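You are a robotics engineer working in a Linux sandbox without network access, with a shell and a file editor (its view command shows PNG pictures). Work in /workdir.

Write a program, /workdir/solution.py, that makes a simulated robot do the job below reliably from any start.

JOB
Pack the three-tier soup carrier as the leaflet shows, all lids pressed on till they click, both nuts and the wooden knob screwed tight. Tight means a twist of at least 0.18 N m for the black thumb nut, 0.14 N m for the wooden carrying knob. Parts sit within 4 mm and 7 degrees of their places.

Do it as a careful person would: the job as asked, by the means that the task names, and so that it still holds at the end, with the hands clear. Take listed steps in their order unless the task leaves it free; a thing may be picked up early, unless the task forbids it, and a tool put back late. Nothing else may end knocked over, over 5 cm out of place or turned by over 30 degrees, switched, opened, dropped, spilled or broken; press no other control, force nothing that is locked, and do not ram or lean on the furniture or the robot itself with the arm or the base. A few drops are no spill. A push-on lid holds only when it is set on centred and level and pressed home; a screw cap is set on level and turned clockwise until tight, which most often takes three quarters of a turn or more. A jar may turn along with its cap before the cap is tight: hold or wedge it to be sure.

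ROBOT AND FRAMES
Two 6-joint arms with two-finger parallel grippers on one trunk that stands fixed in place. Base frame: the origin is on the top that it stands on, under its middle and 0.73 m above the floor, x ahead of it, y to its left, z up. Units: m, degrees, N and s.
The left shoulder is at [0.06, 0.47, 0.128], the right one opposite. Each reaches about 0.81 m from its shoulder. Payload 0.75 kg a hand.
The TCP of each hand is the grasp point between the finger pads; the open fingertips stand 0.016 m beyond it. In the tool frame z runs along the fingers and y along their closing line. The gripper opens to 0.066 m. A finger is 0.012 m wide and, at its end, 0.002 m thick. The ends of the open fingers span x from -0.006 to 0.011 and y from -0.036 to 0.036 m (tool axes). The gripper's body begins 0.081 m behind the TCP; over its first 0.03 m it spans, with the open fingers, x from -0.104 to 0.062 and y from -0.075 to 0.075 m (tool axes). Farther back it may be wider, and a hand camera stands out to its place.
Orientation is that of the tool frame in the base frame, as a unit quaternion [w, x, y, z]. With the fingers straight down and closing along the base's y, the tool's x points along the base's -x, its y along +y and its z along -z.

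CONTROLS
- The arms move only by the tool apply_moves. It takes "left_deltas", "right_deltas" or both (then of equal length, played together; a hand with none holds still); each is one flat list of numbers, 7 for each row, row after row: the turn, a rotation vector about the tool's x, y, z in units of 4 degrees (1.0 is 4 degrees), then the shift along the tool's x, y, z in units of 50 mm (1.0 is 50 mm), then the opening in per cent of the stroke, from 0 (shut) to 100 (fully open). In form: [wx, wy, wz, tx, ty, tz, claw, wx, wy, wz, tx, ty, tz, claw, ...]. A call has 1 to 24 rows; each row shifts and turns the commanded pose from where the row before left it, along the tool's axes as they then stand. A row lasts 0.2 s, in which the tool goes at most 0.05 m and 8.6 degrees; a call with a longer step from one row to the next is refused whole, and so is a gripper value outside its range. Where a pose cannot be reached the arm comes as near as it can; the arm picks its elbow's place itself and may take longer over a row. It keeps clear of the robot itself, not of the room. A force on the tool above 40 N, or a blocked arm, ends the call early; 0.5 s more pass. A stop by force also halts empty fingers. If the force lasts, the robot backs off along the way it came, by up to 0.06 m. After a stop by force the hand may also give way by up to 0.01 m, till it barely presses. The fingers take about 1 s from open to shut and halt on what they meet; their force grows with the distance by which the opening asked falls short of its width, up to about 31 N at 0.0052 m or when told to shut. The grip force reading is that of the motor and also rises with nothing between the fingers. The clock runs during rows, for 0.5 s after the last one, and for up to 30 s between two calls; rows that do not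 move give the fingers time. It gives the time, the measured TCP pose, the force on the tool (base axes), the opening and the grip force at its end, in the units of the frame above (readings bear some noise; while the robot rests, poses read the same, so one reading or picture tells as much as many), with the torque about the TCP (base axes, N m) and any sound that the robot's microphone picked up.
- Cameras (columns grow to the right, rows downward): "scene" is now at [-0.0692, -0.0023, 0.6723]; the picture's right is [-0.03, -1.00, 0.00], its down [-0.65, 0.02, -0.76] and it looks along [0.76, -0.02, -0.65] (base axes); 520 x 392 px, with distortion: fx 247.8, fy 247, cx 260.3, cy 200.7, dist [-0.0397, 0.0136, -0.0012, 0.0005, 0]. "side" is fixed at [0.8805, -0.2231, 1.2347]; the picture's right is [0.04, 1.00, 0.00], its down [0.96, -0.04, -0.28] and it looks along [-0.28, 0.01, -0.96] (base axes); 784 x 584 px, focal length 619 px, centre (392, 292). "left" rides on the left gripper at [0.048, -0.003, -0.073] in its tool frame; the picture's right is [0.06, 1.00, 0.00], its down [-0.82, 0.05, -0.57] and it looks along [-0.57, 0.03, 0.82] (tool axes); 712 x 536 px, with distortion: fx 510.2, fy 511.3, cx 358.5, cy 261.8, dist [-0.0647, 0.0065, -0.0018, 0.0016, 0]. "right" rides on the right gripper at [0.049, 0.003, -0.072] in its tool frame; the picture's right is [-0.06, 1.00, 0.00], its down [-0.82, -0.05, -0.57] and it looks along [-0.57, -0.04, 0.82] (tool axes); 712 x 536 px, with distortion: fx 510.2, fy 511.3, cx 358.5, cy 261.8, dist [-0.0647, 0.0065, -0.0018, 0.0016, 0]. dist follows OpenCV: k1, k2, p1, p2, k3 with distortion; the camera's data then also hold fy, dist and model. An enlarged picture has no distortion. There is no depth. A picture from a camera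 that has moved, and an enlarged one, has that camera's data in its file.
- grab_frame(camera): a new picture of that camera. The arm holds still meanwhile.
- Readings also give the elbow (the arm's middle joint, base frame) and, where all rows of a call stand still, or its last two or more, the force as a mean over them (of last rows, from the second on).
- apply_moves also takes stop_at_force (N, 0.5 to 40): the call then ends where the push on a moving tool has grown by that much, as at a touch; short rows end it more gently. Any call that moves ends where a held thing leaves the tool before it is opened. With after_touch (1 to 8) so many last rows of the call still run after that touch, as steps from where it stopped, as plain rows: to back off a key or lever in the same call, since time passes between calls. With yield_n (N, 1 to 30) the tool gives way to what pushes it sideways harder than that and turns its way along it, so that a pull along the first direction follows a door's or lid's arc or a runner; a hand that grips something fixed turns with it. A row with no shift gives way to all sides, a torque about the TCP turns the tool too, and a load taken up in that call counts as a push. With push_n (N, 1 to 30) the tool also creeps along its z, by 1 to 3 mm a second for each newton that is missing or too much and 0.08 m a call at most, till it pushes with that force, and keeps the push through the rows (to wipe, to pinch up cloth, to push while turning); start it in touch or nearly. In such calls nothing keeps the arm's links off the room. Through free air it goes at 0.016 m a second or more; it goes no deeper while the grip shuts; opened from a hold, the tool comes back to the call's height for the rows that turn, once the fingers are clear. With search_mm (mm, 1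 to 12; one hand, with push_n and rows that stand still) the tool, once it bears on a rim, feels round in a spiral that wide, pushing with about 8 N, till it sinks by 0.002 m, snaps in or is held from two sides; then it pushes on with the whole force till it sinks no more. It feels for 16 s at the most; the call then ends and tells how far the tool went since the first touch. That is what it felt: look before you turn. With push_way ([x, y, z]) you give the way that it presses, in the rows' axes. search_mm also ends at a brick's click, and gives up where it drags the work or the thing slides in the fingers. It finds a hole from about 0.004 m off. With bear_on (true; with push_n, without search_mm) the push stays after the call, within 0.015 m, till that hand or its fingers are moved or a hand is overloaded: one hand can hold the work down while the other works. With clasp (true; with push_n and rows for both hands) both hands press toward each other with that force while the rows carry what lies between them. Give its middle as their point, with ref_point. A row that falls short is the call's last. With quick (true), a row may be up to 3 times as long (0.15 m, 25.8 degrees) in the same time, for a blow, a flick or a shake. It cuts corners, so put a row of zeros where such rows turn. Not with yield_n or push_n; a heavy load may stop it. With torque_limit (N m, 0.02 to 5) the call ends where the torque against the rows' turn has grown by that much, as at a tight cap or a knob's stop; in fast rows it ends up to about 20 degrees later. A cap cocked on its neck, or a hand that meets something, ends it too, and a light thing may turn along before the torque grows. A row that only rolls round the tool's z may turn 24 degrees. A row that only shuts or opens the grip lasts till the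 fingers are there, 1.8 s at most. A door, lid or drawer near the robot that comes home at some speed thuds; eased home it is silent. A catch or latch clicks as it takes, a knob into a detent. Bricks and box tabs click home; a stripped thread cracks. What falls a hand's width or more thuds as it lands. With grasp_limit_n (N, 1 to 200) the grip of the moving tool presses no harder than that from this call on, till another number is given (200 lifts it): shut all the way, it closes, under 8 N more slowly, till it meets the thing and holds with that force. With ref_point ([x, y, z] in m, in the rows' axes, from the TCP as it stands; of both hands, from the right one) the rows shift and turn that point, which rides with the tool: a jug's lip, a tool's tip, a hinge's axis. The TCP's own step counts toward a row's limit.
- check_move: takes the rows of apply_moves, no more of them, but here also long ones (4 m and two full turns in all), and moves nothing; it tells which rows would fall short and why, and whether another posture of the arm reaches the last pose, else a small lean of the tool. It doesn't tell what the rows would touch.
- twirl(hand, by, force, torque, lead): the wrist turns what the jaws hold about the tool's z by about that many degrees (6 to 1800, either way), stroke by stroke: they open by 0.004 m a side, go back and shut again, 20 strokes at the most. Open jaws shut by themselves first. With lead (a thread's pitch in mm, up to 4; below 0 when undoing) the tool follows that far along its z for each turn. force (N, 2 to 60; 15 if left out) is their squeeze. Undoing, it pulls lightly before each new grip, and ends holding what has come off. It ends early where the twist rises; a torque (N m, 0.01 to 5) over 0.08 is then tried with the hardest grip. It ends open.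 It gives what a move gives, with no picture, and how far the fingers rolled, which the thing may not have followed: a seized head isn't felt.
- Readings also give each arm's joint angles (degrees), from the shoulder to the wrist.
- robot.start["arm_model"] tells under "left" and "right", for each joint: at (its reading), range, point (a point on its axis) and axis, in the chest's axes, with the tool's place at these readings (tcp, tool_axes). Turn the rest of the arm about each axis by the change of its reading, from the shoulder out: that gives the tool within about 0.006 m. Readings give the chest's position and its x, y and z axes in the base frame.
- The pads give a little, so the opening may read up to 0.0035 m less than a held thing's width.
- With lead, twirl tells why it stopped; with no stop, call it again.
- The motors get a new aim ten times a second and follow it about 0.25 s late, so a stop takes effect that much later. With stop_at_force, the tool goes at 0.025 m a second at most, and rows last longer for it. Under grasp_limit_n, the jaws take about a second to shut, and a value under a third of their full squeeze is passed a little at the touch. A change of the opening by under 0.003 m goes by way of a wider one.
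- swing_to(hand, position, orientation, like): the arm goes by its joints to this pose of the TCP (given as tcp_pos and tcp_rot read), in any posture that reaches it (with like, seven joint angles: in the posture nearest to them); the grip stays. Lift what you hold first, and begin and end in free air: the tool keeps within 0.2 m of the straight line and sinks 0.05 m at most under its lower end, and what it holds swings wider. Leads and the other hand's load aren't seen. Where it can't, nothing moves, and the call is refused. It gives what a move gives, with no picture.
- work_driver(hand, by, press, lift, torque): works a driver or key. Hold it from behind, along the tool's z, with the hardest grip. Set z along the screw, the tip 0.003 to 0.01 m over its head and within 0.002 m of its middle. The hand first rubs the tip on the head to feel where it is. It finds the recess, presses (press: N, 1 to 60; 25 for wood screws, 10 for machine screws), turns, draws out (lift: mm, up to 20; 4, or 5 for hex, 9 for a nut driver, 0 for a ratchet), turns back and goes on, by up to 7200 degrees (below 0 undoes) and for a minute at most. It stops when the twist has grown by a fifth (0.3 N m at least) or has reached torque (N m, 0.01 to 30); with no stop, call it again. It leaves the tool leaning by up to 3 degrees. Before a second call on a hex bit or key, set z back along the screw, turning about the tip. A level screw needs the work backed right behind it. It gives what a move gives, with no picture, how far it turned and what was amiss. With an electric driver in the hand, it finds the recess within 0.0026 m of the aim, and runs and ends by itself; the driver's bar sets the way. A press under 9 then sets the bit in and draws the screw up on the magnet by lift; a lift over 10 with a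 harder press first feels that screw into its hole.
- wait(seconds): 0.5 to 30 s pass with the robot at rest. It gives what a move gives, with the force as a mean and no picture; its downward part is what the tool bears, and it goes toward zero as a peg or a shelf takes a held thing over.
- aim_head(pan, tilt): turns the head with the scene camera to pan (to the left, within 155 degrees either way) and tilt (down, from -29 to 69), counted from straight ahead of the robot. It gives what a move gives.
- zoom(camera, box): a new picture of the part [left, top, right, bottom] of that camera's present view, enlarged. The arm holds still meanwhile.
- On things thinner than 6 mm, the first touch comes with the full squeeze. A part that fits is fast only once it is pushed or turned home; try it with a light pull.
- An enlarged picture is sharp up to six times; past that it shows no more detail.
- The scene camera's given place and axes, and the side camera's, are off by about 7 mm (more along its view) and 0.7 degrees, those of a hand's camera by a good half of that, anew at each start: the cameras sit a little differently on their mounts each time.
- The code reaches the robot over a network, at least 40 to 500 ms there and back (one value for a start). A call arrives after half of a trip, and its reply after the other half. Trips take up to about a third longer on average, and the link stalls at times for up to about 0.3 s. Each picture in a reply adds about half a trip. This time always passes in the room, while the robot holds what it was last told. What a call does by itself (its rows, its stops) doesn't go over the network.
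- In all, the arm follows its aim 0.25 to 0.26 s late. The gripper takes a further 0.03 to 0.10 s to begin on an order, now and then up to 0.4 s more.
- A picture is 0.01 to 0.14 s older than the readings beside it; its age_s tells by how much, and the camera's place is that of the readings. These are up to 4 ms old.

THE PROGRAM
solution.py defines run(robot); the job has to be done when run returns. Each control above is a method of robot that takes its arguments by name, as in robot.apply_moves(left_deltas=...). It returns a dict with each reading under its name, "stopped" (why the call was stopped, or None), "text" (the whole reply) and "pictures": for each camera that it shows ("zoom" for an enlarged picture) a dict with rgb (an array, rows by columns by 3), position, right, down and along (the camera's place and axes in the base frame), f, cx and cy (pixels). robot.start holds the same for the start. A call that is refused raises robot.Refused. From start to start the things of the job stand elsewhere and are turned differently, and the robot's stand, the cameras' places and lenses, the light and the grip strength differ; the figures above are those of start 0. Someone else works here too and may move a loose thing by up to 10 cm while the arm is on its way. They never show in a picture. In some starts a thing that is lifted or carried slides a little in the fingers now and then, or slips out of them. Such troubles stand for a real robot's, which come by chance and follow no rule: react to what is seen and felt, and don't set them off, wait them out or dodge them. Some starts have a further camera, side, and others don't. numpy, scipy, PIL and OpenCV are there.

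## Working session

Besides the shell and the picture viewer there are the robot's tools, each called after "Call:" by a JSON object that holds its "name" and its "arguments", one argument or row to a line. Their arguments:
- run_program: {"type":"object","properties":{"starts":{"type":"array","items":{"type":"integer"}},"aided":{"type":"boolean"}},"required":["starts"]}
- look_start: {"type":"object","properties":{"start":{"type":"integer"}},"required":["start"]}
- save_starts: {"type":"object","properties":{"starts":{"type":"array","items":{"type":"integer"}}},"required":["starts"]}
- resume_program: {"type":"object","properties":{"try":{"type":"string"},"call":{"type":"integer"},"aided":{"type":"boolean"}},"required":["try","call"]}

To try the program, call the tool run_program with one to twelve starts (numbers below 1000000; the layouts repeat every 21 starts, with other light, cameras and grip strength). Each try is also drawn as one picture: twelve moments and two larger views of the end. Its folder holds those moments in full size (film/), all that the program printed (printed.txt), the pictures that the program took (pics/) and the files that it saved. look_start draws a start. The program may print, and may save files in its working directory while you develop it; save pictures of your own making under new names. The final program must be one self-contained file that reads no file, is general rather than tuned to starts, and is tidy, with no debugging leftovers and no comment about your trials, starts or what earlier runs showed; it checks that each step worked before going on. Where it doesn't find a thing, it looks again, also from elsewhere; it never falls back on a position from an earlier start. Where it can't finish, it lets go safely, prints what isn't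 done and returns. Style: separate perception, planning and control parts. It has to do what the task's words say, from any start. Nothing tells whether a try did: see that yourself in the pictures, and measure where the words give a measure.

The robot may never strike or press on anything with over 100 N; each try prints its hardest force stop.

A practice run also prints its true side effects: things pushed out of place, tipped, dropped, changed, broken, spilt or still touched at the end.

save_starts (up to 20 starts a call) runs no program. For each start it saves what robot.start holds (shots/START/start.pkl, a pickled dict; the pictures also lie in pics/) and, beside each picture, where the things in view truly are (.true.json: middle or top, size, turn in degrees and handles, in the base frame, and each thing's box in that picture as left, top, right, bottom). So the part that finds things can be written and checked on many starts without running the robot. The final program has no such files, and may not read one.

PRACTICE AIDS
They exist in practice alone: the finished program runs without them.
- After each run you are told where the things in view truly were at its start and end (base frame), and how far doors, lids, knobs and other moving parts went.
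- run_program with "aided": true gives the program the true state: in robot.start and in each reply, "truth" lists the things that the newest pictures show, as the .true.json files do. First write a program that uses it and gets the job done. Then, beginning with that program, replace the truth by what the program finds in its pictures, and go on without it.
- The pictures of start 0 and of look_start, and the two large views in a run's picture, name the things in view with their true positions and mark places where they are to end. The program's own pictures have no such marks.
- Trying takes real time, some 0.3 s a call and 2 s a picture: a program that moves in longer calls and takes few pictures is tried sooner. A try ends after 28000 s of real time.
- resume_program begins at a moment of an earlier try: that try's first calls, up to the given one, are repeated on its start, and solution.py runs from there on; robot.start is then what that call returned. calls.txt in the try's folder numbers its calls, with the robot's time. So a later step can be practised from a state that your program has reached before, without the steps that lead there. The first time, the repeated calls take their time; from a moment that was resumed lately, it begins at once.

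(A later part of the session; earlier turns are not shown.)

```bash
cd /workdir && cat src/l_job.py src/j_looking.py
```

```text
from k_skills import *

# =============================================================================
# The job
# =============================================================================

TRIES = 12


class Job:
    """Sets the frame where the hands can work in it, and packs it step by step."""

    def __init__(self, robot):
        self.worker = Worker(robot)
        self.world = self.worker.world
        self.frame = self.world.of(FRAME)[0]
        self.plan, self.seats = None, []

    def persist(self, step, *arguments):
        """Repeats a step until it tells that it is done, recovering from mishaps on the way."""
        trouble = None
        for _ in range(TRIES):
            try:
                if trouble:
                    self.worker.recover()
                    trouble = None
                if step(*arguments):
                    return
            except Unable as mishap:
                trouble = mishap
        raise trouble or Unable("it does not come right")

    def set_aside(self, thing, *further):
        """Moves a thing to a rest that is clear of the frame's way and station, and of any further points."""
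        move = plan_move(self.world, thing, self.plan.finishes[thing.kind], [*self.plan.reserved, *further])
        hand = self.worker.take(move)
        self.worker.put_down(hand, plan_leave(self.world, move))
        self.plan.late = [other for other in self.plan.late if other is not thing]
        return True

    def make_room_at(self, thing):
        if other := hindrance(self.world, thing):
            self.set_aside(other, *(thing.middle + ring(radius, 0, 30) for radius in (40, 80, 120)))

    def move_frame(self):
        for thing in self.world.of(*SMALL_KINDS):
            if thing.found and self.plan.in_the_way(thing):
                self.persist(self.set_aside, thing)
        self.worker.carry(self.frame, self.plan.station)
        self.frame.seated = True
        return True

    def choose_part(self, kind):
        """A loose part of a kind, if possible one that is easy to take."""
        if not loose(self.world, kind):
            self.worker.looker.seek(next(thing for thing in self.world.of(kind) if not thing.found))
        things = loose(self.world, kind)
        return next((thing for thing in things[:-1] if first_stop(self.world, thing).costs.min() < 5), things[-1])

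    def bring(self, seat):
        """Makes one move of a part toward its seat."""
        thing = seat.part = seat.part if seat.part and seat.part.found else self.choose_part(seat.kind)
        self.make_room_at(thing)
        move = plan_move(self.world, thing, last_stop(rooms_without(self.world, thing), seat))
        drop = move.goal[2, 3] - seat.pose[2, 3]
        hand = self.worker.take(move)
        end = plan_leave(self.world, move)
        if move.last:
            seat.turned = 0.0
            self.worker.insert(hand, end, seat, drop)
        else:
            self.worker.put_down(hand, end)

    def fill(self, seat, clicks):
        """Does the next thing that a seat needs; tells whether it needs no more."""
        there = seat.part and seat.part.found and norm((seat.part.pose - seat.pose)[:3, 3]) < 0.015
        if there and seat.part.parent is not seat.base:
            self.world.filter.attach(seat.part, seat.base)
        clicked = there and seat.kind in (POT_LID, STEEL_LID) and self.worker.driver.clicks > clicks
        if clicked or not seat.proud and seat.holds_part():
            return True
        if not seat.holds_part(seat.proud):
            seat.retakes += bool(there)
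            self.bring(seat)
        elif seat.kind in (NUT, KNOB):
            return self.worker.screw(seat)
        else:
            self.worker.press(seat)
        return False

    def find_things(self):
        """Surveys the table, and looks once more for what is missing. Parts can still be sought when their turn comes."""
        self.worker.looker.survey()
        for thing in self.world.of(*PART_KINDS):
            if not thing.found:
                with contextlib.suppress(Unable):
                    self.worker.looker.seek(thing)
                break
        if not self.frame.found:
            raise Unable("the frame is nowhere to be seen")
        return True

    def set_up(self):
        """Brings the frame to where the hands can work in it, and the parts that it would shut in to where they are free."""
        self.plan = plan_station(self.world)
        for thing in self.plan.early:
            self.persist(self.set_aside, thing)
        self.persist(self.move_frame)
        for thing in self.plan.late:
            self.persist(self.set_aside, thing)

    def complete(self, seat):
        self.persist(self.fill, seat, self.worker.driver.clicks)
        self.world.note_seated(seat.part, seat.relative)
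        self.seats.append(seat)

    def run(self):
        self.persist(self.find_things)
        self.set_up()
        for seat in leaflet_seats(self.frame):
            self.complete(seat)

    def undone(self):
        """Names the parts that are not yet fitted and fastened."""
        done = collections.Counter([FRAME, *(seat.kind for seat in self.seats)])
        return [f"{kind.name} ({kind.count - done[kind]})" for kind in PART_KINDS if done[kind] < kind.count]


def run(robot):
    job = Job(robot)
    try:
        job.run()
    except Exception as mishap:
        print(f"Stopped: {mishap}. Not yet fitted and fastened: {', '.join(job.undone())}.")
    else:
        print("The carrier is packed: the lids have clicked, and the nuts and the knob are tight.")
    job.worker.stand_clear()
from i_control import *

# =============================================================================
# Control: looking
# =============================================================================

HEAD_TILT = 48
# The middles and half widths of the parts of the table of which the head takes enlarged pictures.
TILES = (((0.57, 0.33), 0.25), ((0.57, 0), 0.23), ((0.57, -0.33), 0.25), ((0.31, 0.3), 0.26), ((0.31, -0.3), 0.26))
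# Where the right hand goes for the survey and where it looks from there; the left one mirrors it.
LOOKOUTS = (((0.32, -0.42), (0.43, -0.46)), ((0.445, -0.436), (0.62, -0.42)), ((0.5, -0.35), (0.42, -0.15)),
            ((0.43, -0.28), (0.62, -0.18)), ((0.45, -0.2), (0.5, -0.4)), ((0.33, -0.17), (0.6, 0.0)),
            ((0.32, -0.21), (0.4, -0.05)), ((0.29, -0.34), (0.33, -0.28)))
LOOKOUT_HEIGHT = 0.26
MISSING, DISPUTED, SURE = range(3)


def lookout(place, target):
    """The tool pose over a place from which the hand's camera looks at a spot of the table."""
    way = np.subtract(target, place)
    pitch = np.arctan2(norm(way) + 0.048, LOOKOUT_HEIGHT + 0.073) - CAMERA_PITCH
    return make_pose([*place, LOOKOUT_HEIGHT], rot_z(np.arctan2(way[1], way[0])) @ rot_y(np.pi - pitch))


def own_lookout(hand, place, target):
    """The right hand's lookout, or its mirror image for the left."""
    return lookout(*np.multiply([place, target], [1, -np.sign(hand.arm.chain.shoulder[1])]))


def lookouts_on(hand, spot):
    """Yields lookouts on a spot of the table from the hand's side, the steepest first."""
    shoulder = hand.arm.chain.shoulder[:2]
    for back, turn in itertools.product((0.1, 0.18, 0.26), (0, 0.3, -0.3)):
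        reach = np.clip(norm(spot - shoulder) - back, 0.25, 0.52)
        yield lookout(shoulder + rot_z(turn)[:2, :2] @ unit(spot - shoulder) * reach, spot)


class Looker:
    """Takes pictures, from wherever they are needed, and hands them to the world."""

    def __init__(self, driver):
        self.driver, self.world, self.busy, self.strays = driver, driver.world, set(), set()
        driver.call("aim_head", pan=0, tilt=HEAD_TILT)
        self.frames = {camera: self.picture(camera) for camera in self.world.cameras.values()}
        self.head = self.world.cameras["scene"]
        self.head.relative = self.frames[self.head].pose

    def picture(self, camera, box=None):
        reply = self.driver.call("zoom", camera=camera.name, box=box) if box else self.driver.call("grab_frame", camera=camera.name)
        picture, arm = reply["pictures"]["zoom" if box else camera.name], camera.parent
        if arm:
            q = arm.chain.joints(camera.tool_at(read_camera_pose(picture), self.driver.reading[f"{camera.name}_tcp_pos"]))
            self.world.filter.move(arm, arm.q if q is None else q, arm.opening)
        return View(picture, camera, {side: (arm.q, arm.opening) for side, arm in self.world.arms.items()})

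    def preview(self, camera):
        """An old picture of the camera, set to where the camera is now."""
        view = self.frames[camera]
        view.postures = {}
        self.world.enter(view)
        return view

    def close_up(self, camera, middle, half_width):
        view = self.preview(camera)
        half = view.size / 2 * np.clip(half_width * view.f / view.depth(middle) / view.centre[0], 1 / 6, 1)
        centre = np.clip(view.project(middle), half, view.size - half)
        return self.picture(camera, np.r_[centre - half, centre + half].astype(int).tolist() if half[0] < 0.4 * view.size[0] else None)

    def look(self, thing, hand, all_eyes=False):
        """Looks at a thing and those around it, with the hand's camera or all; tells how far it is borne out.

        For a loose thing in its plain view, the hand's camera has the last word.
        """
        own = self.world.cameras[hand.side]
        confirmed, absent, verdicts = set(), set(), []
        for camera in [own, *(other for other in self.frames if other is not own)]:
            wanted = all_eyes or thing not in confirmed
            if camera is own or wanted and self.world.shown_share(self.preview(camera), thing) > 0.1:
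                view = self.picture(own) if camera is own else self.close_up(camera, thing.middle, 0.13)
                self.world.enter(view)
                near = [other for other in self.world.known() if other.kind not in (BOARD, LEAFLET, RESTS) and (
                    other is thing or norm(other.middle - thing.middle) < 0.2 and self.world.guise(view, other))]
                fits = self.world.observe(view, near, thing)
                verdicts.append(fits[thing])
                confirmed |= {other for other in near if fits[other].passable}
                absent |= {other for other in near if fits[other].absent and not other.parent}
                if camera is own and thing not in confirmed and not thing.parent and fits[thing].seen > 0.6:
                    break
        self.strays = (self.strays | absent) - confirmed
        if thing not in confirmed:
            return MISSING
        return SURE if verdicts[0].passable or all(fit.passable or fit.seen < 0.8 for fit in verdicts) else DISPUTED

    def park(self, hand):
        self.driver.travel(hand, own_lookout(hand, (0.35, -0.41), (0.43, -0.1)))
        self.busy.discard(hand)

    def use(self, hand):
        """Gets the other hand out of this one's way."""
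        for other in self.busy - {hand}:
            self.park(other)
        self.busy.add(hand)

    def watch(self, hand):
        """Takes the other hand to where it sees this one's work anew."""
        for other in set(self.driver.hands.values()) - {hand}:
            self.busy.add(other)
            self.go_to_any(other, watchpoints(self.world, other.arm, hand.held))

    def go_to_any(self, hand, poses):
        """Takes the open hand to the first of the poses that it can get to; tells whether there was one."""
        hand.opening = FULL_OPENING
        for pose in poses:
            with contextlib.suppress(Unable):
                self.driver.travel(hand, pose)
                return True
        return False

    def tour(self, scatter=0.0):
        """Pictures of the whole table by the hands' cameras, from lookouts that are shifted at random by about scatter."""
        views = []
        for hand in (hand for hand in self.driver.hands.values() if not hand.held):
            self.use(hand)
            views += [self.picture(self.world.cameras[hand.side]) for pair in CHANCE.normal(LOOKOUTS, scatter)
                      if self.go_to_any(hand, [own_lookout(hand, *pair)])]
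            self.park(hand)
        return views

    def tiles(self):
        return [self.close_up(self.head, np.array([*middle, 0.02]), half_width) for middle, half_width in TILES]

    def seek(self, thing):
        """Seeks a thing all over the table, from other places each time."""
        self.world.complete(self.tour(0.03) + self.tiles())
        if not thing.found:
            raise Unable(f"the {thing.name} is nowhere to be seen")

    def find_again(self, thing):
        """Seeks a lost thing: near where it last was at first, and then everywhere."""
        middle = thing.last_spot
        self.strays.discard(thing)
        views, spots = [], middle[:2] + grid([-1.5] * 2, [1.5] * 2, 1) * SEARCH_CELL
        for hand in sorted(self.driver.hands.values(), key=lambda hand: norm(hand.arm.chain.shoulder - middle)):
            self.use(hand)
            if self.go_to_any(hand, lookouts_on(hand, middle[:2])):
                views += [self.picture(self.world.cameras[hand.side]), self.close_up(self.head, middle, 0.2)]
                self.world.complete(views, spots)
                if thing.found:
                    return
        self.seek(thing)

    def survey(self):
        """Looks over the whole table with all cameras, and finds the things on it."""
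        for hand in self.driver.hands.values():
            self.driver.lift(hand, LOOKOUT_HEIGHT)
            self.park(hand)
        overview, views = self.picture(self.head), self.tiles()
        spots = grid([0.3, -0.5, -MM], [0.7, 0.5, MM], 0.01)
        self.head.table_colour = table_colour([overview, *views], spots)
        self.world.sketch(overview, views)
        views += self.tour()
        for camera in (self.world.cameras[side] for side in SIDES):
            camera.table_colour = table_colour([view for view in views if view.camera is camera], spots)
        with self.world.looking_back():
            self.world.calibrate(views)
            self.world.review(views)
        self.world.complete(views)
```

```bash
cd /workdir && cat src/f_world.py
```

```text
from e_belief import *

# =============================================================================
# Perception: finding and following the things
# =============================================================================

TABLE_LOW, TABLE_HIGH = np.array([0.12, -0.6]), np.array([0.78, 0.6])
SEARCH_CELL = 0.11
ROUGHNESS = {BOARD: 1.5, LEAFLET: 3.0, SPOON: 0.4, HELD_SPOON: 1.5, HOLDER: 0.5, ROLL: 0.3, KNOB: 0.25}
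SECOND_THOUGHTS = sigmas(2.5, 2.5, 2, 2)
# A hand's camera sees what that hand holds always from the same side, and so with the same error in depth.
HELD_DEPTH_NOISE = 4 * MM
TABLE_SPOTS = grid(TABLE_LOW, TABLE_HIGH, SEARCH_CELL)


def fit_noise(view, kind, pose):
    """The covariance of the errors that every fit has, however many edges it uses."""
    middle = apply(pose, kind.shape.middle)
    way = middle - view.eye
    blur = ROUGHNESS.get(kind, 0.12) * MM + 0.2 * norm(way) / view.f
    lean = blur / kind.shape.radius
    noise = np.diag(np.repeat([blur, lean], 3) ** 2)
    noise[:3, :3] += np.outer(way, way) * (1.5 * lean) ** 2
    if kind is SPOON_HANDLE:
        # A thin strip shows little of how far off its ends are, and of how it is twisted.
        vague = np.array([[*way / 50, 0, 0, 0], [0, 0, 0, *np.cross(way, pose[:3, 2]) / 5], [0, 0, 0, *pose[:3, 2] / 4]])
        noise += vague.T @ vague
    to_origin = lever(pose[:3, 3] - middle)
    return to_origin @ noise @ to_origin.T


def best_supported(hints):
    """Sorts hints, each a score, a middle, axes and a view, by their own score and those of hints nearby in other views."""
    scores, middles, _, views = map(np.array, zip(*hints))
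    support = scores ** 2
    for number, near in enumerate(cKDTree(middles).query_ball_point(middles, 0.009)):
        support[number] += sum({views[other]: scores[other] ** 2 for other in sorted(near, key=scores.item)}.values())
    return [hints[number] for number in np.argsort(-support)]


class World:
    """All things, arms and cameras, with one filter over their errors."""

    def __init__(self, arms, cameras):
        self.arms, self.cameras = arms, cameras
        self.things = [Thing(kind) for kind in (BOARD, LEAFLET, RESTS, HELD_SPOON, *PART_KINDS) for _ in range(kind.count)]
        self.filter = Filter([*arms.values(), *cameras.values(), *self.things])

    def of(self, *kinds):
        return [thing for thing in self.things if thing.kind in kinds]

    def known(self):
        return [thing for thing in self.things if thing.found]

    def solids(self, but=None):
        return [(thing.kind.shape, thing.pose) for thing in self.known() if thing is not but and thing.kind is not BOARD]

    def off_board(self, spots):
        """How far spots lie outside the nearer board; below 0 is inside."""
        overs = [np.abs((spots - board.pose[:2, 3]) @ board.pose[:2, :2]) - BOARD_HALF for board in self.of(BOARD) if board.found]
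        gaps = [norm(np.maximum(over, 0)) + np.minimum(over.max(-1), 0) for over in overs]
        return np.min([np.ones(spots.shape[:-1]), *gaps], 0)

    def shelves(self, kind):
        """The middles of the levels in and on the carrier at which a thing of a kind may lie."""
        tops = [thing for thing in self.of(*SHELVES) if thing.seated and thing.found][-1:]
        middles = [apply(top.pose, UP * height * MM) for top in tops for height in SHELVES[top.kind]]
        return middles if kind in SMALL_KINDS else middles[-1:]

    def in_carrier(self, kind, middle):
        return any(norm((middle - shelf)[:2]) < 0.055 and middle[2] > shelf[2] for shelf in self.shelves(kind))

    def rests(self, kind, spot, axes):
        """The poses in which a thing with these axes may have come to rest near a spot."""
        gap = self.off_board(spot[:2])
        out = np.r_[self.off_board(spot[:2] + 1e-6 * np.eye(2)) - gap, 0] / 1e-6
        foot = max(kind.foot, 0.012)
        if kind in (BOARD, LEAFLET):
            ways = [(0, np.zeros(3))]
        elif self.in_carrier(kind, spot):
            ways = [(shelf[2], np.zeros(3)) for shelf in self.shelves(kind)]
        else:
            ways = [(height, np.zeros(3)) for height, fits in ((BOARD_TOP, gap < 0.008), (0, gap > foot - 0.012)) if fits]
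            if -0.008 < gap < foot + 0.012:
                ways += [(BOARD_TOP / span, np.cross(UP, out) * np.arcsin(BOARD_TOP / (span * foot)))
                         for span in (1.1, 1.4, 1.9)]
        if kind is YOKE:
            ways += [(BOARD_TOP + 0.008, axes[:, 1] * lean * DEG) for lean in (0, 5, -5)]
        return [make_pose([*spot[:2], height], rotation(lean)) @ kind.resting_on(np.zeros(3), axes) for height, lean in ways]

    def stands_flat(self, kind, pose):
        level = BOARD_TOP * (pose[2, 3] > BOARD_TOP / 2)
        return kind is not SPOON and abs(pose[2, 3] - level) < 2.5 * MM and tilt_of(pose) < 2.5 * MM / kind.radius

    def place(self, thing, pose, view):
        """Starts afresh with a thing that a view shows at a pose."""
        if self.stands_flat(thing.kind, pose):
            level = BOARD_TOP * (pose[2, 3] > BOARD_TOP / 2)
            pose = make_pose(view.at_height(view.project(pose[:3, 3]), level), rot_z(yaw_of(pose)))
            spread = sigmas(60, 0.2, 0.15, 5)
        else:
            spread = sigmas(60, 3, 0.15 / thing.kind.shape.radius, 8)
        thing.relative, thing.parent = pose, None
        self.filter.forget(thing, spread)
        across = np.linalg.svd([thing.middle - view.eye])[2][1:] @ lever(thing.middle - thing.pose[:3, 3])[:3]
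        self.filter.measure(across @ self.filter.between(thing, view.camera), np.zeros(2), np.full(2, 2 * MM))

    def note_seated(self, thing, relative):
        """A part in its seat is level with what it rests on, and at a known height over that."""
        thing.seated = True
        if thing.kind not in (ROLL, SPOON):
            change = np.r_[relative[2, 3] - thing.relative[2, 3], np.cross(thing.relative[:3, 2], UP)[:2]]
            self.filter.measure(np.eye(self.filter.size)[thing.slots][2:5], change, sigmas(0, 0.5, 0.2, 0)[2:5])

    def enter(self, view):
        """Takes over the postures of a view, and gives it the camera's pose and the robot's shapes."""
        for side, (q, opening) in view.postures.items():
            self.filter.move(self.arms[side], q, opening)
        view.pose = view.camera.pose
        view.robot = [(shape, pose) for arm in self.arms.values() for shape, pose in arm.solids()
                      if arm is not view.camera.parent or shape in FINGERS.values()]

    def shown_share(self, view, thing, detail=None):
        """The share of a thing, or of a detail of it, that lies in a view and is not hidden by others."""
        others = in_the_way(view, self.solids(but=thing), thing.middle, thing.kind.shape.radius)
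        return view.visible(apply(thing.pose, (detail or thing.kind).surface[::5]), others).mean()

    def guise(self, view, thing):
        """What a view shows of a thing: the thing as it now looks, a detail, or None."""
        share = self.shown_share(view, thing)
        details = (detail for detail in DETAILS.get(thing.kind, ()) if share < 0.2 and self.shown_share(view, thing, detail) > 0.5
                   and 0.03 < view.depth(apply(thing.pose, detail.shape.middle)) < 0.2)
        return next(details, thing.guise or thing.kind if share > 0.06 else None)

    @contextlib.contextmanager
    def looking_back(self):
        """Puts the arms back to their present postures after work on earlier views."""
        present = [(arm, arm.q, arm.opening) for arm in self.arms.values()]
        yield
        for posture in present:
            self.filter.move(*posture)

    def learn(self, view, thing, sought):
        """Fits a thing to a view and takes in the result. A sought thing that fits badly is sought nearer and farther off."""
        self.enter(view)
        kind, others = self.guise(view, thing) or thing.kind, self.solids(but=thing)
        slopes, grain = self.filter.between(thing, view.camera), FINEST_GRAIN * (1.7 if thing.kind is ROLL else 1)
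        prior = slopes @ self.filter.covariance @ slopes.T + fit_noise(view, kind, thing.pose)
        fit = Fit([view], kind, thing.pose, prior, others, grain)
        if sought and fit.seen > 0.3 and norm(fit.change[:3]) > 3 * MM:
            nearer = Fit([view], kind, thing.pose, prior / 16, others, grain)
            fit = nearer if nearer.good and nearer.quality > fit.quality + 0.08 else fit
        if sought and fit.seen > 0.45 and not fit.good:
            wider = prior + slopes[:, thing.slots] @ thing.leeway(SECOND_THOUGHTS) @ slopes[:, thing.slots].T
            second = Fit([view], kind, thing.pose, wider, others, grain)
            if second.good and second.seen > 0.4 and (second.quality > fit.quality + 0.15 or fit.surprise > 5):
                self.filter.loosen(thing, SECOND_THOUGHTS)
                fit, prior = second, wider
        if fit.passable if sought or kind in DETAILS.get(thing.kind, ()) else fit.good:
            if thing.parent and thing.parent is view.camera.parent:
                depth = np.r_[unit(thing.middle - view.eye) * HELD_DEPTH_NOISE, 0, 0, 0]
                fit.weaken(prior, np.outer(depth, depth))
            self.filter.update(slopes, prior, fit.change, fit.information)
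        return fit

    def observe(self, view, things, sought=None):
        """Learns from how the things look in a view, from the plainest to the sought one; returns the fit of each."""
        def plainness(thing):
            share = view.visible(apply(thing.pose, thing.kind.surface[::5]), []).mean()
            return (thing is not sought) * share ** 2 * thing.kind.shape.radius ** 0.3 / ROUGHNESS.get(thing.kind, 0.12)

        self.enter(view)
        fits = {thing: self.learn(view, thing, thing is sought) for thing in sorted(things, key=plainness, reverse=True)}
        self.enter(view)
        return fits

    def find_bearings(self, view):
        """Learns roughly where a hand's camera points."""
        self.enter(view)
        _, pose = align(view, [(thing.kind.shape, thing.pose) for thing in self.known()])
        board = self.of(BOARD)[0]
        spot = view.at_height(view.centre, 0)
        moved = difference(view.pose @ inverse(pose) @ make_pose(spot), make_pose(spot))
        seen = np.kron(np.eye(2), view.pose[:3, :3].T)[[0, 1, 5]]
        slopes = seen @ lever(spot - board.pose[:3, 3]) @ self.filter.between(board, view.camera)
        self.filter.measure(slopes, seen @ moved, np.array([5 * MM, 5 * MM, 1.2 * DEG]))

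    def glimpses(self, view, kind, spots, stances):
        """Yields a score, a middle and axes wherever the view hints at a thing near one of the spots or in the carrier."""
        grounds = [(*spot, BOARD_TOP / 2) for spot in spots[np.argsort(spots @ view.pose[:2, 2])]] + self.shelves(kind)
        for ground, axes in itertools.product(grounds, stances):
            pose = kind.resting_on(ground, axes)
            middle = apply(pose, kind.shape.middle)
            if view.shows(middle, -SEARCH_CELL / 2 * view.f / norm(middle - view.eye)):
                patch = view.whole(view.depth(middle) / view.f / max(kind.radius / 25, 1.2 * MM), self.known())
                reach = int(0.6 * SEARCH_CELL * patch.f / patch.depth(middle))
                scores = patch.sweep_colours(kind, pose, None, reach)
                if scores.max() > 0.4:
                    scores = scores * patch.sweep_edges(*patch.outline(kind.shape, pose, None, 4)[1:3], reach)
                    tops = (scores == cv2.dilate(scores, np.ones((15, 15)))) & (scores > max(0.6 * scores.max(), 0.05))
                    for row, column in np.argwhere(tops)[:6]:
                        there = patch.at_height(patch.project(middle) + [column - reach, row - reach], middle[2])
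                        if np.all((TABLE_LOW < there[:2]) & (there[:2] < TABLE_HIGH)) or kind is LEAFLET:
                            yield scores[row, column], there, axes

    def examine(self, views, kind, middle, stances):
        """Fits a thing that the first view shows at about middle; returns its match, from 0 to 1, and its pose."""
        things, first = self.solids(), views[0]
        points = apply(make_pose(middle - kind.shape.middle), kind.surface[::4])
        worth = {view: view.visible(points, in_the_way(view, things, middle, kind.shape.radius)).mean() for view in views[1:]}
        views = [first, *sorted((view for view in worth if worth[view] > 0.4), key=worth.get)[-4:]]
        lean = 0.12 / kind.shape.radius if len(views) > 1 else 0.7
        prior = np.diag(sigmas(3, 2.5 if kind in PART_KINDS and len(views) > 1 else 0.3, lean if kind in PART_KINDS else 0.01, 8) ** 2)
        matches = [(0.0, None)]
        for axes in stances:
            for pose in self.rests(kind, middle, axes):
                there = apply(pose, kind.shape.middle)
                pose = shifted(pose, first.at_height(first.project(middle), there[2]) - there)
                if kind.foot and kind.period:
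                    pose = best_turn(first, kind, pose)
                fit = Fit(views, kind, pose, prior, things, 0.7 * MM)
                if fit.seen > 0.3:
                    likely = 1 if self.stands_flat(kind, pose) else 0.96
                    matches.append((likely * fit.quality * np.sqrt(fit.colour()) * min(fit.seen, 1) ** 0.25, fit.pose))
        return max(matches, key=rank)

    def examine_fully(self, views, kind, middle, axes):
        """Examines a thing with these axes, and a small one that matches only in part also as if it had toppled."""
        score, pose = self.examine(views, kind, middle, [axes])
        if kind not in SMALL_KINDS or len(views) == 1 or not 0.22 < score < 0.58:
            return score, pose
        toppled_score, toppled = self.examine(views, kind, apply(pose, kind.shape.middle), kind.stances(True))
        return max((score, pose), (0.91 * toppled_score, toppled), key=rank)

    def has_room(self, kind, middle):
        points = middle + grid([-0.6] * 3, [0.6] * 3, 0.4) * (kind.shape.high - kind.shape.middle).min()
        points = np.vstack([points, middle + ring(kind.shape.high[:2].min() / MM / 2, 0, 8)])
        hollow = self.in_carrier(kind, middle)
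        others = [(thing.kind.shape if hollow and thing.kind is not kind else thing.kind.bulk, thing.pose)
                  for thing in self.known() if thing.kind not in (BOARD, HOLDER, RESTS) or kind is BOARD]
        return all(shape.distance(apply(inverse(pose), points), 0.01) > 0 for shape, pose in others)

    def convinces(self, kind, score, pose):
        """Tells whether a match is good enough. In the carrier, things are shaded and partly hidden."""
        if not score or not self.has_room(kind, middle := apply(pose, kind.shape.middle)):
            return False
        return score > kind.match * (0.75 if self.in_carrier(kind, middle) else 1)

    def search(self, kind, views, spots, stances, jointly):
        """Seeks the missing things of a kind near the spots; returns those that it found.

        Hints are examined in all views jointly, or else in the one that gave them.
        """
        missing = [thing for thing in self.things if thing.name == kind.name and not thing.found]
        for view in views:
            self.enter(view)
        hints = [(*hint, view) for view in views for hint in self.glimpses(view, kind, spots, stances)]
        tried, matches, found = [], [], []
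        for _, middle, axes, view in best_supported(hints) if jointly and hints else sorted(hints, key=rank, reverse=True):
            repeats = sum(norm(middle - other) < 0.015 for other in tried)
            if len(tried) < 5 + 5 * jointly + 3 * len(missing) and repeats < 2 and self.has_room(kind, middle):
                tried.append(middle)
                others = [other for other in views if jointly and other is not view]
                matches.append((*self.examine_fully([view, *others], kind, middle, axes), view))
        for score, pose, view in sorted(matches, key=rank, reverse=True):
            if self.convinces(kind, score, pose) and len(found) < len(missing):
                found.append(missing[len(found)])
                self.enter(view)
                self.place(found[-1], pose, view)
        for view in views if jointly else ():
            self.observe(view, found)
        return found

    def sketch(self, overview, tiles):
        """Finds what the head's camera shows."""
        self.search(BOARD, [overview], TABLE_SPOTS, [rot_z(turn * DEG) for turn in (-4, 0, 4)], False)
        self.search(LEAFLET, [overview], TABLE_SPOTS, [rot_z(turn * DEG) for turn in range(-18, 19, 3)], False)
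        for tile in tiles:
            self.observe(tile, self.known())
        for kind in (HELD_SPOON if kind is SPOON else kind for kind in PART_KINDS):
            self.search(kind, tiles, TABLE_SPOTS, kind.stances(), False)

    def calibrate(self, views):
        """Learns the arms' errors from how their cameras see the things that plainly stand flat."""
        marks = [thing for thing in self.known() if self.stands_flat(thing.kind, thing.pose)]

        def wealth(view):
            self.enter(view)
            return view.visible(np.array([thing.middle for thing in marks]), []).sum()

        for view in sorted(views, key=lambda view: (view.camera.parent is None, wealth(view)), reverse=True):
            self.enter(view)
            if self.filter.doubt(view.camera, None)[3:].max() > 2 * DEG:
                self.find_bearings(view)
            self.observe(view, marks)
        self.refine(views, marks)

    def review(self, views):
        """Fits each part to all views at once, and gives up those that they do not bear out."""
        for view in views:
            self.enter(view)
        for thing in (thing for thing in self.known() if thing.kind not in (BOARD, LEAFLET)):
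            pose, middle, thing.relative = thing.pose, thing.middle, None
            first = max((view for view in views if not view.camera.parent),
                        key=lambda view: view.shows(apply(pose, thing.kind.surface)).mean())
            others = [view for view in views if view.camera.parent]
            score, fitted = self.examine_fully([first, *others], thing.kind, middle, rot_z(yaw_of(pose)))
            if score > thing.kind.match:
                self.place(thing, fitted, first)
        self.refine(views, self.known())

    def refine(self, views, things):
        """Goes through the views once more, from the present estimate."""
        self.filter.covariance *= 5
        for thing in things:
            flat = self.stands_flat(thing.kind, thing.pose)
            self.filter.forget(thing, sigmas(2, 0.2, 0.15, 2) if flat else sigmas(2, 2, 0.1 / thing.kind.shape.radius, 2))
        for view in views:
            self.observe(view, things)

    def complete(self, views, spots=TABLE_SPOTS):
        """Seeks all missing things in the views. The yoke's rests lie where it is first seen."""
        with self.looking_back():
            for kind, toppled in itertools.product(PART_KINDS, (False, True)):
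                if kind is SPOON and self.of(HELD_SPOON):
                    self.find_spoon(views)
                elif not all(thing.found for thing in self.of(kind)) and not (toppled and kind.radius > 0.03):
                    guise = SPOON_HEAD if kind is SPOON and toppled else kind
                    self.search(guise, views, spots, guise.stances(toppled), True)
        rests, yoke = self.of(RESTS, YOKE)
        if yoke.found and not rests.found:
            rests.relative = yoke.pose

    def find_spoon(self, views):
        """Seeks the spoon and its holder as one thing, and then follows each on its own."""
        holder, spoon = self.of(HELD_SPOON, SPOON)
        if holder.found or self.search(HELD_SPOON, views, TABLE_SPOTS, HELD_SPOON.stances(), True):
            holder.kind, spoon.parent, spoon.relative = HOLDER, holder, np.eye(4)
            self.filter.forget(spoon, sigmas(1, 0.3, 2, 4))
            self.filter.attach(spoon, None)
            for view in views:
                self.observe(view, [spoon])
```

```bash
cd /workdir && cat src/g_paths.py src/i_control.py
```

```text
from f_world import *

# =============================================================================
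# Planning: clearance and paths
# =============================================================================

FAR = 0.02
TRAVEL_MARGIN = 0.018
WALL_BEYOND_BOARDS, NEAREST_WALL = 0.66, 0.62
CHANCE = np.random.default_rng(0)
FINGER_CORNERS = np.vstack([solid.corners for solid in FINGERS[1].solids])
PALM_CORNERS = np.vstack([solid.corners for solid in PALM.solids])
HAND_SKINS = {shape: shape.surface(8 * MM, 15 * MM) for shape in (*FINGERS.values(), PALM)}
LINK_SKIN = unit(grid([-1] * 3, [1] * 3, 0.5)) * LINK_RADIUS
ARM_BASE_SKIN = Lathe([(0, -128), (105, -128), (105, -108), (70, -108), (70, -40), (50, 25), (0, 25)]).surface(0.015, 0.015)


class Unable(Exception):
    """A step cannot be done as it was meant to be."""


class Room:
    """What one arm has to keep clear of: the things as they stand now, and any further points."""

    def __init__(self, world, arm, but=None, with_other_arm=True, further=()):
        self.arm = arm
        points = [apply(thing.pose, thing.kind.skin) for thing in world.known()
                  if thing is not but and thing.kind is not BOARD and not thing.rides_on(arm)]
        points += [*further, *(other.chain.shoulder + ARM_BASE_SKIN for other in world.arms.values())]
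        for other in (other for other in world.arms.values() if with_other_arm and other is not arm):
            points += [apply(pose, HAND_SKINS[shape]) for shape, pose in hand_solids(other.pose, other.opening)]
            points += [bone + LINK_SKIN for bone in other.bones(other.q)]
        self.points = np.vstack(points)
        self.columns = np.array(self.points.T, np.float32, order="C")
        self.tree = cKDTree(self.points, balanced_tree=False)
        self.boards = [inverse(board.pose) for board in world.of(BOARD) if board.found]
        self.wall = NEAREST_WALL
        if len(self.boards) == BOARD.count:
            self.wall = max(self.wall, np.mean([board.pose[1, 3] for board in world.of(BOARD)]) + WALL_BEYOND_BOARDS)

    def above_ground(self, points):
        """The distance of each point from the table, the boards and the wall on the left."""
        gaps = np.minimum(points[:, 2], self.wall - points[:, 1])
        for board in self.boards if gaps.min() < FAR + BOARD_TOP else ():
            gaps = np.minimum(gaps, BOARD.shape.solids[0].distance(apply(board, points)))
        return gaps

    def around_hand(self, tool, opening):
        """The clearances of the fingers from things, of the fingers from the ground, and of the palm."""
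        back = inverse(tool).astype(np.float32)
        x, y, z = back[:3, :3] @ self.columns + back[:3, 3:]
        near = np.flatnonzero((np.abs(x + 0.025) < 0.107) & (np.abs(y) < 0.095) & (np.abs(z + 0.08) < 0.116))
        x, y, z = x[near], np.abs(y[near]), z[near]
        corners = FINGER_CORNERS + [0, opening / 2, 0]
        ground = self.above_ground(apply(tool, np.vstack([corners, corners * [1, -1, 1], PALM_CORNERS])))
        return (FINGERS[1].distance(np.array([x, y - opening / 2, z]).T, FAR), ground[:2 * len(corners)].min(),
                min(PALM.distance(np.array([x, y, z]).T, FAR), ground[2 * len(corners):].min()))

    def around_links(self, q):
        bones = (self.arm.bones(q) - np.outer(BONE_SAGS, UP) * 2 / 3)[16:]
        gaps = self.tree.query(bones, distance_upper_bound=1.5 * FAR + LINK_RADIUS)[0] - BONE_SAGS[16:] / 3
        return min(gaps.min(), self.wall - bones[:, 1].max() - 0.02) - LINK_RADIUS

    def around_work(self, tool, opening, load):
        """The clearance of the hand and its load: None, or the kind of a held thing with its pose in the tool frame."""
        least = min(self.around_hand(tool, opening))
        if load:
            points = apply(tool @ load[1], load[0].surface[::2])
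            least = min(least, self.tree.query(points, distance_upper_bound=FAR)[0].min(), self.above_ground(points).min())
        return least

    def clearance(self, q, opening, load):
        return min(self.around_work(self.arm.tool(q), opening, load), self.around_links(q))


def wrist_of(tool):
    return tool[:3, 3] - WRIST_TO_TCP * tool[:3, 2]


def posture_for(arm, tool):
    if (q := arm.nearest_joints(tool)) is None:
        raise Unable("the place is out of reach")
    return q


def follow(arm, tools):
    """The joint path through a row of tool poses, or None if the arm cannot follow them."""
    path = []
    for tool in tools:
        q = arm.nearest_joints(tool)
        if q is None or path and np.abs(q - path[-1]).max() > 30 * DEG:
            return None
        path.append(q)


def line(arm, end):
    """The joint path that takes the tool straight to a pose, or None."""
    change = difference(end, arm.pose)
    count = int(norm(change[:3]) / 0.01 + norm(change[3:]) / (5 * DEG)) + 2
    path = follow(arm, (changed(arm.pose, change * share) for share in np.linspace(0, 1, count)[1:]))
    return None if path is None else np.vstack([arm.q, path])


def clearing_rise(room, load):
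    """How far the hand has to go straight up to be clear of everything, as far as there is room for the arm."""
    arm, least = room.arm, min(room.around_links(room.arm.q), 0) - 2 * MM
    for rise in np.arange(0, 0.2, 0.01):
        if (q := arm.nearest_joints(shifted(arm.pose, rise * UP))) is not None:
            if room.around_links(q) < least:
                return rise - 0.01
            if room.around_work(arm.tool(q), arm.opening, load) > TRAVEL_MARGIN / 2:
                break
    return rise


def free_descent(room, load):
    """How far the hand can go straight down before it or its load comes to touch something."""
    for depth in np.arange(2 * MM, 0.45, 2 * MM):
        q = room.arm.nearest_joints(shifted(room.arm.pose, -depth * UP))
        if q is None or room.clearance(q, room.arm.opening, load) < 2 * MM:
            break
    return depth - 2 * MM


def leg(arm, start, end, level):
    """The joint path between two postures; with level, a held thing is not tipped on the way."""
    first, last = arm.tool(start), arm.tool(end)
    shares = np.linspace(0, 1, int(norm(last[:3, 3] - first[:3, 3]) / 0.02 + np.abs(end - start).max() / (10 * DEG)) + 2)
    path = start + np.outer(shares, end - start)
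    if level is None:
        return path
    tools = []
    for q, share in zip(path, shares):
        tool = arm.tool(q)
        up = unit((1 - share) * first[:3, :3] @ level + share * last[:3, :3] @ level)
        axes = shortest_turn(tool[:3, :3] @ level, up) @ tool[:3, :3]
        wrist = np.r_[wrist_of(tool)[:2], (1 - share) * wrist_of(first)[2] + share * wrist_of(last)[2]]
        tools.append(make_pose(wrist + WRIST_TO_TCP * axes[:, 2], axes))
    return follow(arm, tools)


def detours(arm, q, scattered):
    """Postures with the tool raised and drawn in from where q has it, and so many more scattered around there."""
    tool = arm.tool(q)
    inward = unit((arm.chain.shoulder - tool[:3, 3]) * [1, 1, 0])
    tools = [shifted(tool, inward * back + UP * rise) for back in (0, 0.05, 0.14) for rise in (0, 0.03, 0.065, 0.12, 0.2, 0.28)]
    tools += [changed(tool, change) for change in CHANCE.normal(size=(scattered, 6)) * sigmas(50, 50, 0, 35) + [0, 0, 0.04, 0, 0, 0]]
    postures = (arm.nearest_joints(tool, (5 if arm.load else 25) * DEG) for tool in tools[1:] if tool[2, 3] < 0.42)
    return [posture for posture in postures if posture is not None]


def route(room, start, end, opening, load):
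    """A short way between two postures, as a list of joint paths, with the widest margin that there is room for."""
    for share, scattered in ((1, 0), (0.6, 0), (0.6, 25), (0.3, 40)):
        nodes = np.array([start, end, *detours(room.arm, start, scattered), *detours(room.arm, end, scattered)])
        if paths := route_through(room, nodes, opening, load, share * TRAVEL_MARGIN):
            return paths
    raise Unable("there is no clear way")


def route_through(room, nodes, opening, load, margin):
    """The shortest clear way from the first node to the second, or None. Near those two, the margin may be less."""
    arm = room.arm
    places = np.array([arm.tool(q)[:3, 3] for q in nodes])
    lengths = norm(places[:, None] - places) + 0.05 * norm(nodes[:, None] - nodes) + 0.04
    lengths *= 1 + 3 * bool(load) * (places[:, None, 2] + places[:, 2])
    tight = np.array([room.clearance(q, opening, load) for q in nodes[:2]]) - 2 * MM

    def clear(q):
        away = norm(arm.tool(q)[:3, 3] - places[:2]) + 0.05 * norm(q - nodes[:2])
        return room.clearance(q, opening, load) > min(margin, *(tight + margin * away / 0.15))

    for node in (node for node, q in enumerate(nodes) if not clear(q)):
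        lengths[node] = lengths[:, node] = 0
    legs = {}
    while True:
        before = dijkstra(lengths, indices=0, return_predecessors=True)[1]
        if before[1] < 0:
            return None
        steps = [(before[1], 1)]
        while steps[0][0] != 0:
            steps.insert(0, (before[steps[0][0]], steps[0][0]))
        for step in (step for step in steps if step not in legs):
            path = leg(arm, *nodes[list(step)], load[1][:3, 2] if load else None)
            if path is None or not all(clear(q) for q in (*path[2:-1:3], *path[1:-1:3], *path[3:-1:3])):
                lengths[step] = 0
                break
            legs[step] = path
        else:
            return [legs[step] for step in steps]
from h_grips import *

# =============================================================================
# Control: the calls to the robot, and the soft joints
# =============================================================================

JOINT_SIGNS = {"left": np.array([-1, 1, 1, -1, 1, -1]), "right": np.ones(6)}
GIVE = np.array([0.2, 0.134, 0.102, 0.7, 0.9, 1.5]) * DEG
FRICTION = np.array([0.13, 0.18, 0.1, 0.15, 0.17, 0.19]) * DEG
LOADED_FRICTION = np.array([0, 0.074, 0.066, 0, 0, 0]) * DEG
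JOINT_LEVERS = np.array([0.55, 0.55, 0.35, 0.2, 0.2, 0.08])
ROW_SHIFT, ROW_TURN, MOST_ROWS = 0.033, 6 * DEG, 24


def read_joints(reading, side, chain):
    """The joint angles that best agree with the rounded readings of joints, tool and elbow."""
    q = np.delete(reading[f"{side}_joint angles"], 2) * DEG * JOINT_SIGNS[side]
    read = make_pose(reading[f"{side}_tcp_pos"], Rotation.from_quat(np.roll(reading[f"{side}_tcp_rot"], -1)).as_matrix())
    tool, points, axes = chain.links(q)
    elbow = np.c_[np.cross(axes[:2], points[2] - points[0]).T, np.zeros((3, 4))]
    weights = np.repeat([10, 0.7, 10], 3)
    slopes = np.vstack([chain.jacobian(q), elbow]) * weights[:, None]
    misses = np.r_[difference(read, tool), reading[f"{side}_elbow"] - points[2]] * weights
    return q + np.linalg.solve(slopes.T @ slopes + np.eye(6), slopes.T @ misses)


class Hand:
    """One arm with its gripper: what it was last told, what it holds, and the end at which it took that."""

    def __init__(self, side, arm):
        self.side, self.arm, self.held, self.grip, self.origin = side, arm, None, None, None
        self.aim, self.aim_known, self.opening = arm.q, False, FULL_OPENING

    @property
    def load(self):
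        return self.held and (self.held.kind, self.held.relative)

    def lead(self, q, ways=0, push=(0, 0, 0)):
        """The aim that brings the joints, moving these ways, to q, with the tool pushing with that force."""
        torques = self.arm.chain.weight_torques(q, self.arm.load) - push @ self.arm.chain.jacobian(q)[:3]
        return q + ways * (FRICTION + LOADED_FRICTION * np.abs(torques)) - GIVE * torques

    def leads(self, postures):
        """The aims that take the joints through the postures and leave them at ease in the last."""
        steps = np.diff([self.arm.q, *postures], axis=0)
        ways = np.sign(steps) * (np.abs(steps) * JOINT_LEVERS > 0.03 * np.max(np.abs(steps) * JOINT_LEVERS, 1)[:, None])
        aims = [self.lead(q, way) for q, way in zip(postures, ways)]
        return [*aims, aims[-1], self.lead(postures[-1])]

    def rows(self, aims):
        tools = [self.arm.chain.tool(aim) for aim in (self.aim, *aims)]
        steps = [inverse(before) @ after for before, after in zip(tools, tools[1:])]
        claw = min(100 * self.opening / FULL_OPENING, 100)
        return np.ravel([[*rotation_vector(step[:3, :3]) / (4 * DEG), *step[:3, 3] / 0.05, claw] for step in steps]).round(7).tolist()

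    def efforts(self, path):
        """How many rows each step of a joint path takes at full speed."""
        tools = [self.arm.chain.tool(q) for q in path]
        changes = np.array([difference(*pair) for pair in zip(tools[1:], tools)])
        turns = np.maximum(norm(changes[:, 3:]), np.abs(np.diff(path, axis=0)).max(1) / 1.5)
        return np.maximum(norm(changes[:, :3]) / ROW_SHIFT, turns / ROW_TURN) + 1e-6


def paced(paths, speed):
    """Yields pieces of the hands' joint paths, row by row, that each start and end gently and fit in one call."""
    marks = np.r_[0, np.cumsum(np.max([hand.efforts(path) for hand, path in paths.items()], 0))] / speed
    pieces = int(np.ceil(marks[-1] / 18))
    for count in itertools.count(2):
        steps = np.minimum(np.minimum(np.arange(count), np.arange(count)[::-1]) * 0.28 + 0.16, 1)
        if steps.sum() >= marks[-1] / pieces:
            break
    for piece in range(pieces):
        at = (piece + np.cumsum(steps) / steps.sum()) * marks[-1] / pieces
        yield {hand: list(np.transpose([np.interp(at, marks, joint) for joint in path.T])) for hand, path in paths.items()}


class Driver:
    """Makes the calls to the robot, and keeps the world's arms up to date with its readings."""

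    def __init__(self, robot):
        self.robot, self.reading, self.clicks = robot, robot.start, 0
        arms, cameras = {}, {"scene": Camera("scene", None)}
        for side in SIDES:
            chain = Chain(np.add(self.reading["chest position"], self.reading["arm_model"][side]["point"][1]))
            arms[side] = ArmModel(chain, read_joints(self.reading, side, chain))
            mount = inverse(arms[side].pose) @ read_camera_pose(robot.grab_frame(camera=side)["pictures"][side])
            cameras[side] = Camera(side, mount, arms[side])
        self.world = World(arms, cameras)
        self.hands = {arm: Hand(side, arm) for side, arm in arms.items()}

    def call(self, name, **arguments):
        try:
            reply = getattr(self.robot, name)(**arguments)
        except self.robot.Refused as refusal:
            for hand in self.hands.values():
                hand.aim_known = False
            raise Unable(f"the robot refused: {refusal}") from None
        self.clicks += any("heard" in line and ("snap" in line or "click" in line) for line in reply["text"].splitlines())
        if "clock" in reply:
            self.reading = reply
            for side, arm in self.world.arms.items():
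                self.world.filter.move(arm, read_joints(reply, side, arm.chain), reply[f"{side}_opening"])
        return reply

    def play(self, aims, **options):
        """Sends each hand's aims as rows; returns why the call was stopped, or None."""
        stopped = self.call("apply_moves", **{f"{hand.side}_deltas": hand.rows(aims[hand]) for hand in aims}, **options)["stopped"]
        for hand in aims:
            hand.aim, hand.aim_known = (hand.arm.q, False) if stopped else (aims[hand][-1], hand.aim_known)
        return stopped

    def play_through(self, aims, **options):
        if stopped := self.play(aims, **options):
            raise Unable(stopped)

    def swing(self, hand, aim):
        """Gives the joints a new aim nearby. They keep to it more closely than to that of rows."""
        tool = hand.arm.chain.tool(aim)
        reply = self.call("swing_to", hand=hand.side, position=tool[:3, 3].tolist(),
                          orientation=np.roll(Rotation.from_matrix(tool[:3, :3]).as_quat(), 1).tolist(),
                          like=list(self.reading[f"{hand.side}_joint angles"]))
        hand.aim, hand.aim_known = (hand.arm.q, False) if reply["stopped"] else (aim, True)

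    def fix_aim(self, hand):
        """Tells the arm to stay where it is, which makes its commanded pose known."""
        self.swing(hand, hand.lead(hand.arm.q))

    def follow(self, legs, speed=1.0):
        """Moves through legs, each of which holds a joint path for the same hands."""
        batches = []
        for piece in (piece for paths in legs for piece in paced(paths, speed)):
            if batches and all(len(batches[-1][hand]) + len(piece[hand]) + 2 <= MOST_ROWS for hand in piece):
                batches[-1] = {hand: batches[-1][hand] + piece[hand] for hand in piece}
            else:
                batches.append(piece)
        for batch in batches:
            self.play_through({hand: hand.leads(postures) for hand, postures in batch.items()})
            for hand, postures in batch.items():
                self.expect(hand, postures[-1], 0.012)

    def expect(self, hand, q, leeway):
        """Stops pressing on, and raises Unable, if the tool is not within leeway of where a posture has it."""
        if norm((hand.arm.tool(q) - hand.arm.pose)[:3, 3]) > leeway:
            self.fix_aim(hand)
            raise Unable(f"the {hand.side} hand is held up")

    def slide(self, hand, tool, speed=0.5):
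        """Takes the tool straight to a pose."""
        path = line(hand.arm, tool)
        if path is None:
            raise Unable("the way is out of reach")
        self.follow([{hand: path}], speed)

    def lift(self, hand, height):
        """Takes the tool straight up to a height, or as near to it as the arm reaches."""
        if not hand.aim_known:
            self.fix_aim(hand)
        for rise in np.arange(height - hand.arm.pose[2, 3], 2 * MM, -4 * MM):
            if (path := line(hand.arm, shifted(hand.arm.pose, rise * UP))) is not None:
                return self.follow([{hand: path}], 0.4)

    def travel(self, hand, tool):
        """Takes the tool to a pose, clear of everything."""
        if not hand.aim_known:
            self.fix_aim(hand)
        q = posture_for(hand.arm, tool)
        if np.abs(q - hand.arm.q).max() < DEG:
            return
        paths = route(Room(self.world, hand.arm), hand.arm.q, q, max(hand.opening, hand.arm.opening), hand.load)
        self.follow([{hand: path} for path in paths], 0.6 if hand.held and hand.held.kind.mass > 0.1 else 1.0)

    def settle(self, hand, tool, points, across, upward=1.4 * MM, attempts=14):
        """Nudges the joints until some points, given in the tool frame, are about where that pose has them."""
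        arm, goal = hand.arm, posture_for(hand.arm, tool)
        extra = np.zeros((3, 6))
        for attempt in range(attempts):
            misses = (apply(arm.pose, points) - apply(tool, points)) / [across, across, upward]
            if max(norm(misses[:, :2]).max(), np.abs(misses[:, 2]).max()) < 1 + 0.06 * attempt:
                break
            ways = (np.sign(goal - arm.q) * (np.abs(goal - arm.q) * JOINT_LEVERS > 0.3 * MM)).astype(int)
            self.swing(hand, hand.lead(goal, 0.95 * ways) + extra[ways, range(6)])
            extra[ways, range(6)] += np.clip(0.25 * (goal - arm.q), -0.1 * DEG, 0.1 * DEG) * np.abs(ways)
            if attempt:
                self.expect(hand, goal, 0.007)

    def sink(self, hand, depth):
        """Lowers or raises the tool by the shoulder alone, which leaves the other joints stuck where they are."""
        self.swing(hand, hand.lead(hand.arm.lowered(hand.arm.q, depth), np.sign(depth) * SHOULDER))

    def rise(self, hand, height):
        """Takes the tool a little way straight up, keeping closely to its line."""
        if (q := hand.arm.nearest_joints(shifted(hand.arm.pose, height * UP))) is not None:
            self.swing(hand, hand.leads([q])[0])

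    def relax(self, hands):
        self.play_through({hand: [hand.lead(hand.arm.q)] * 2 for hand in hands})

    def push(self, hand, force):
        """Presses straight down with that force."""
        self.swing(hand, hand.lead(hand.arm.q, SHOULDER, -UP * force))

    def roll(self, hand, angle, pace, **options):
        """Turns the wrist about the tool's z, by pace a row at the most; returns why it was stopped, or None."""
        count = int(abs(angle) / pace) + 1
        return self.play({hand: [hand.aim + WRIST_ROLL * angle * (row + 1) / count for row in range(count)]}, **options)

    def set_fingers(self, hands, opening, squeeze=200):
        for hand in hands:
            hand.opening = opening
        self.play_through({hand: [hand.aim] * 2 for hand in hands}, grasp_limit_n=squeeze)
```

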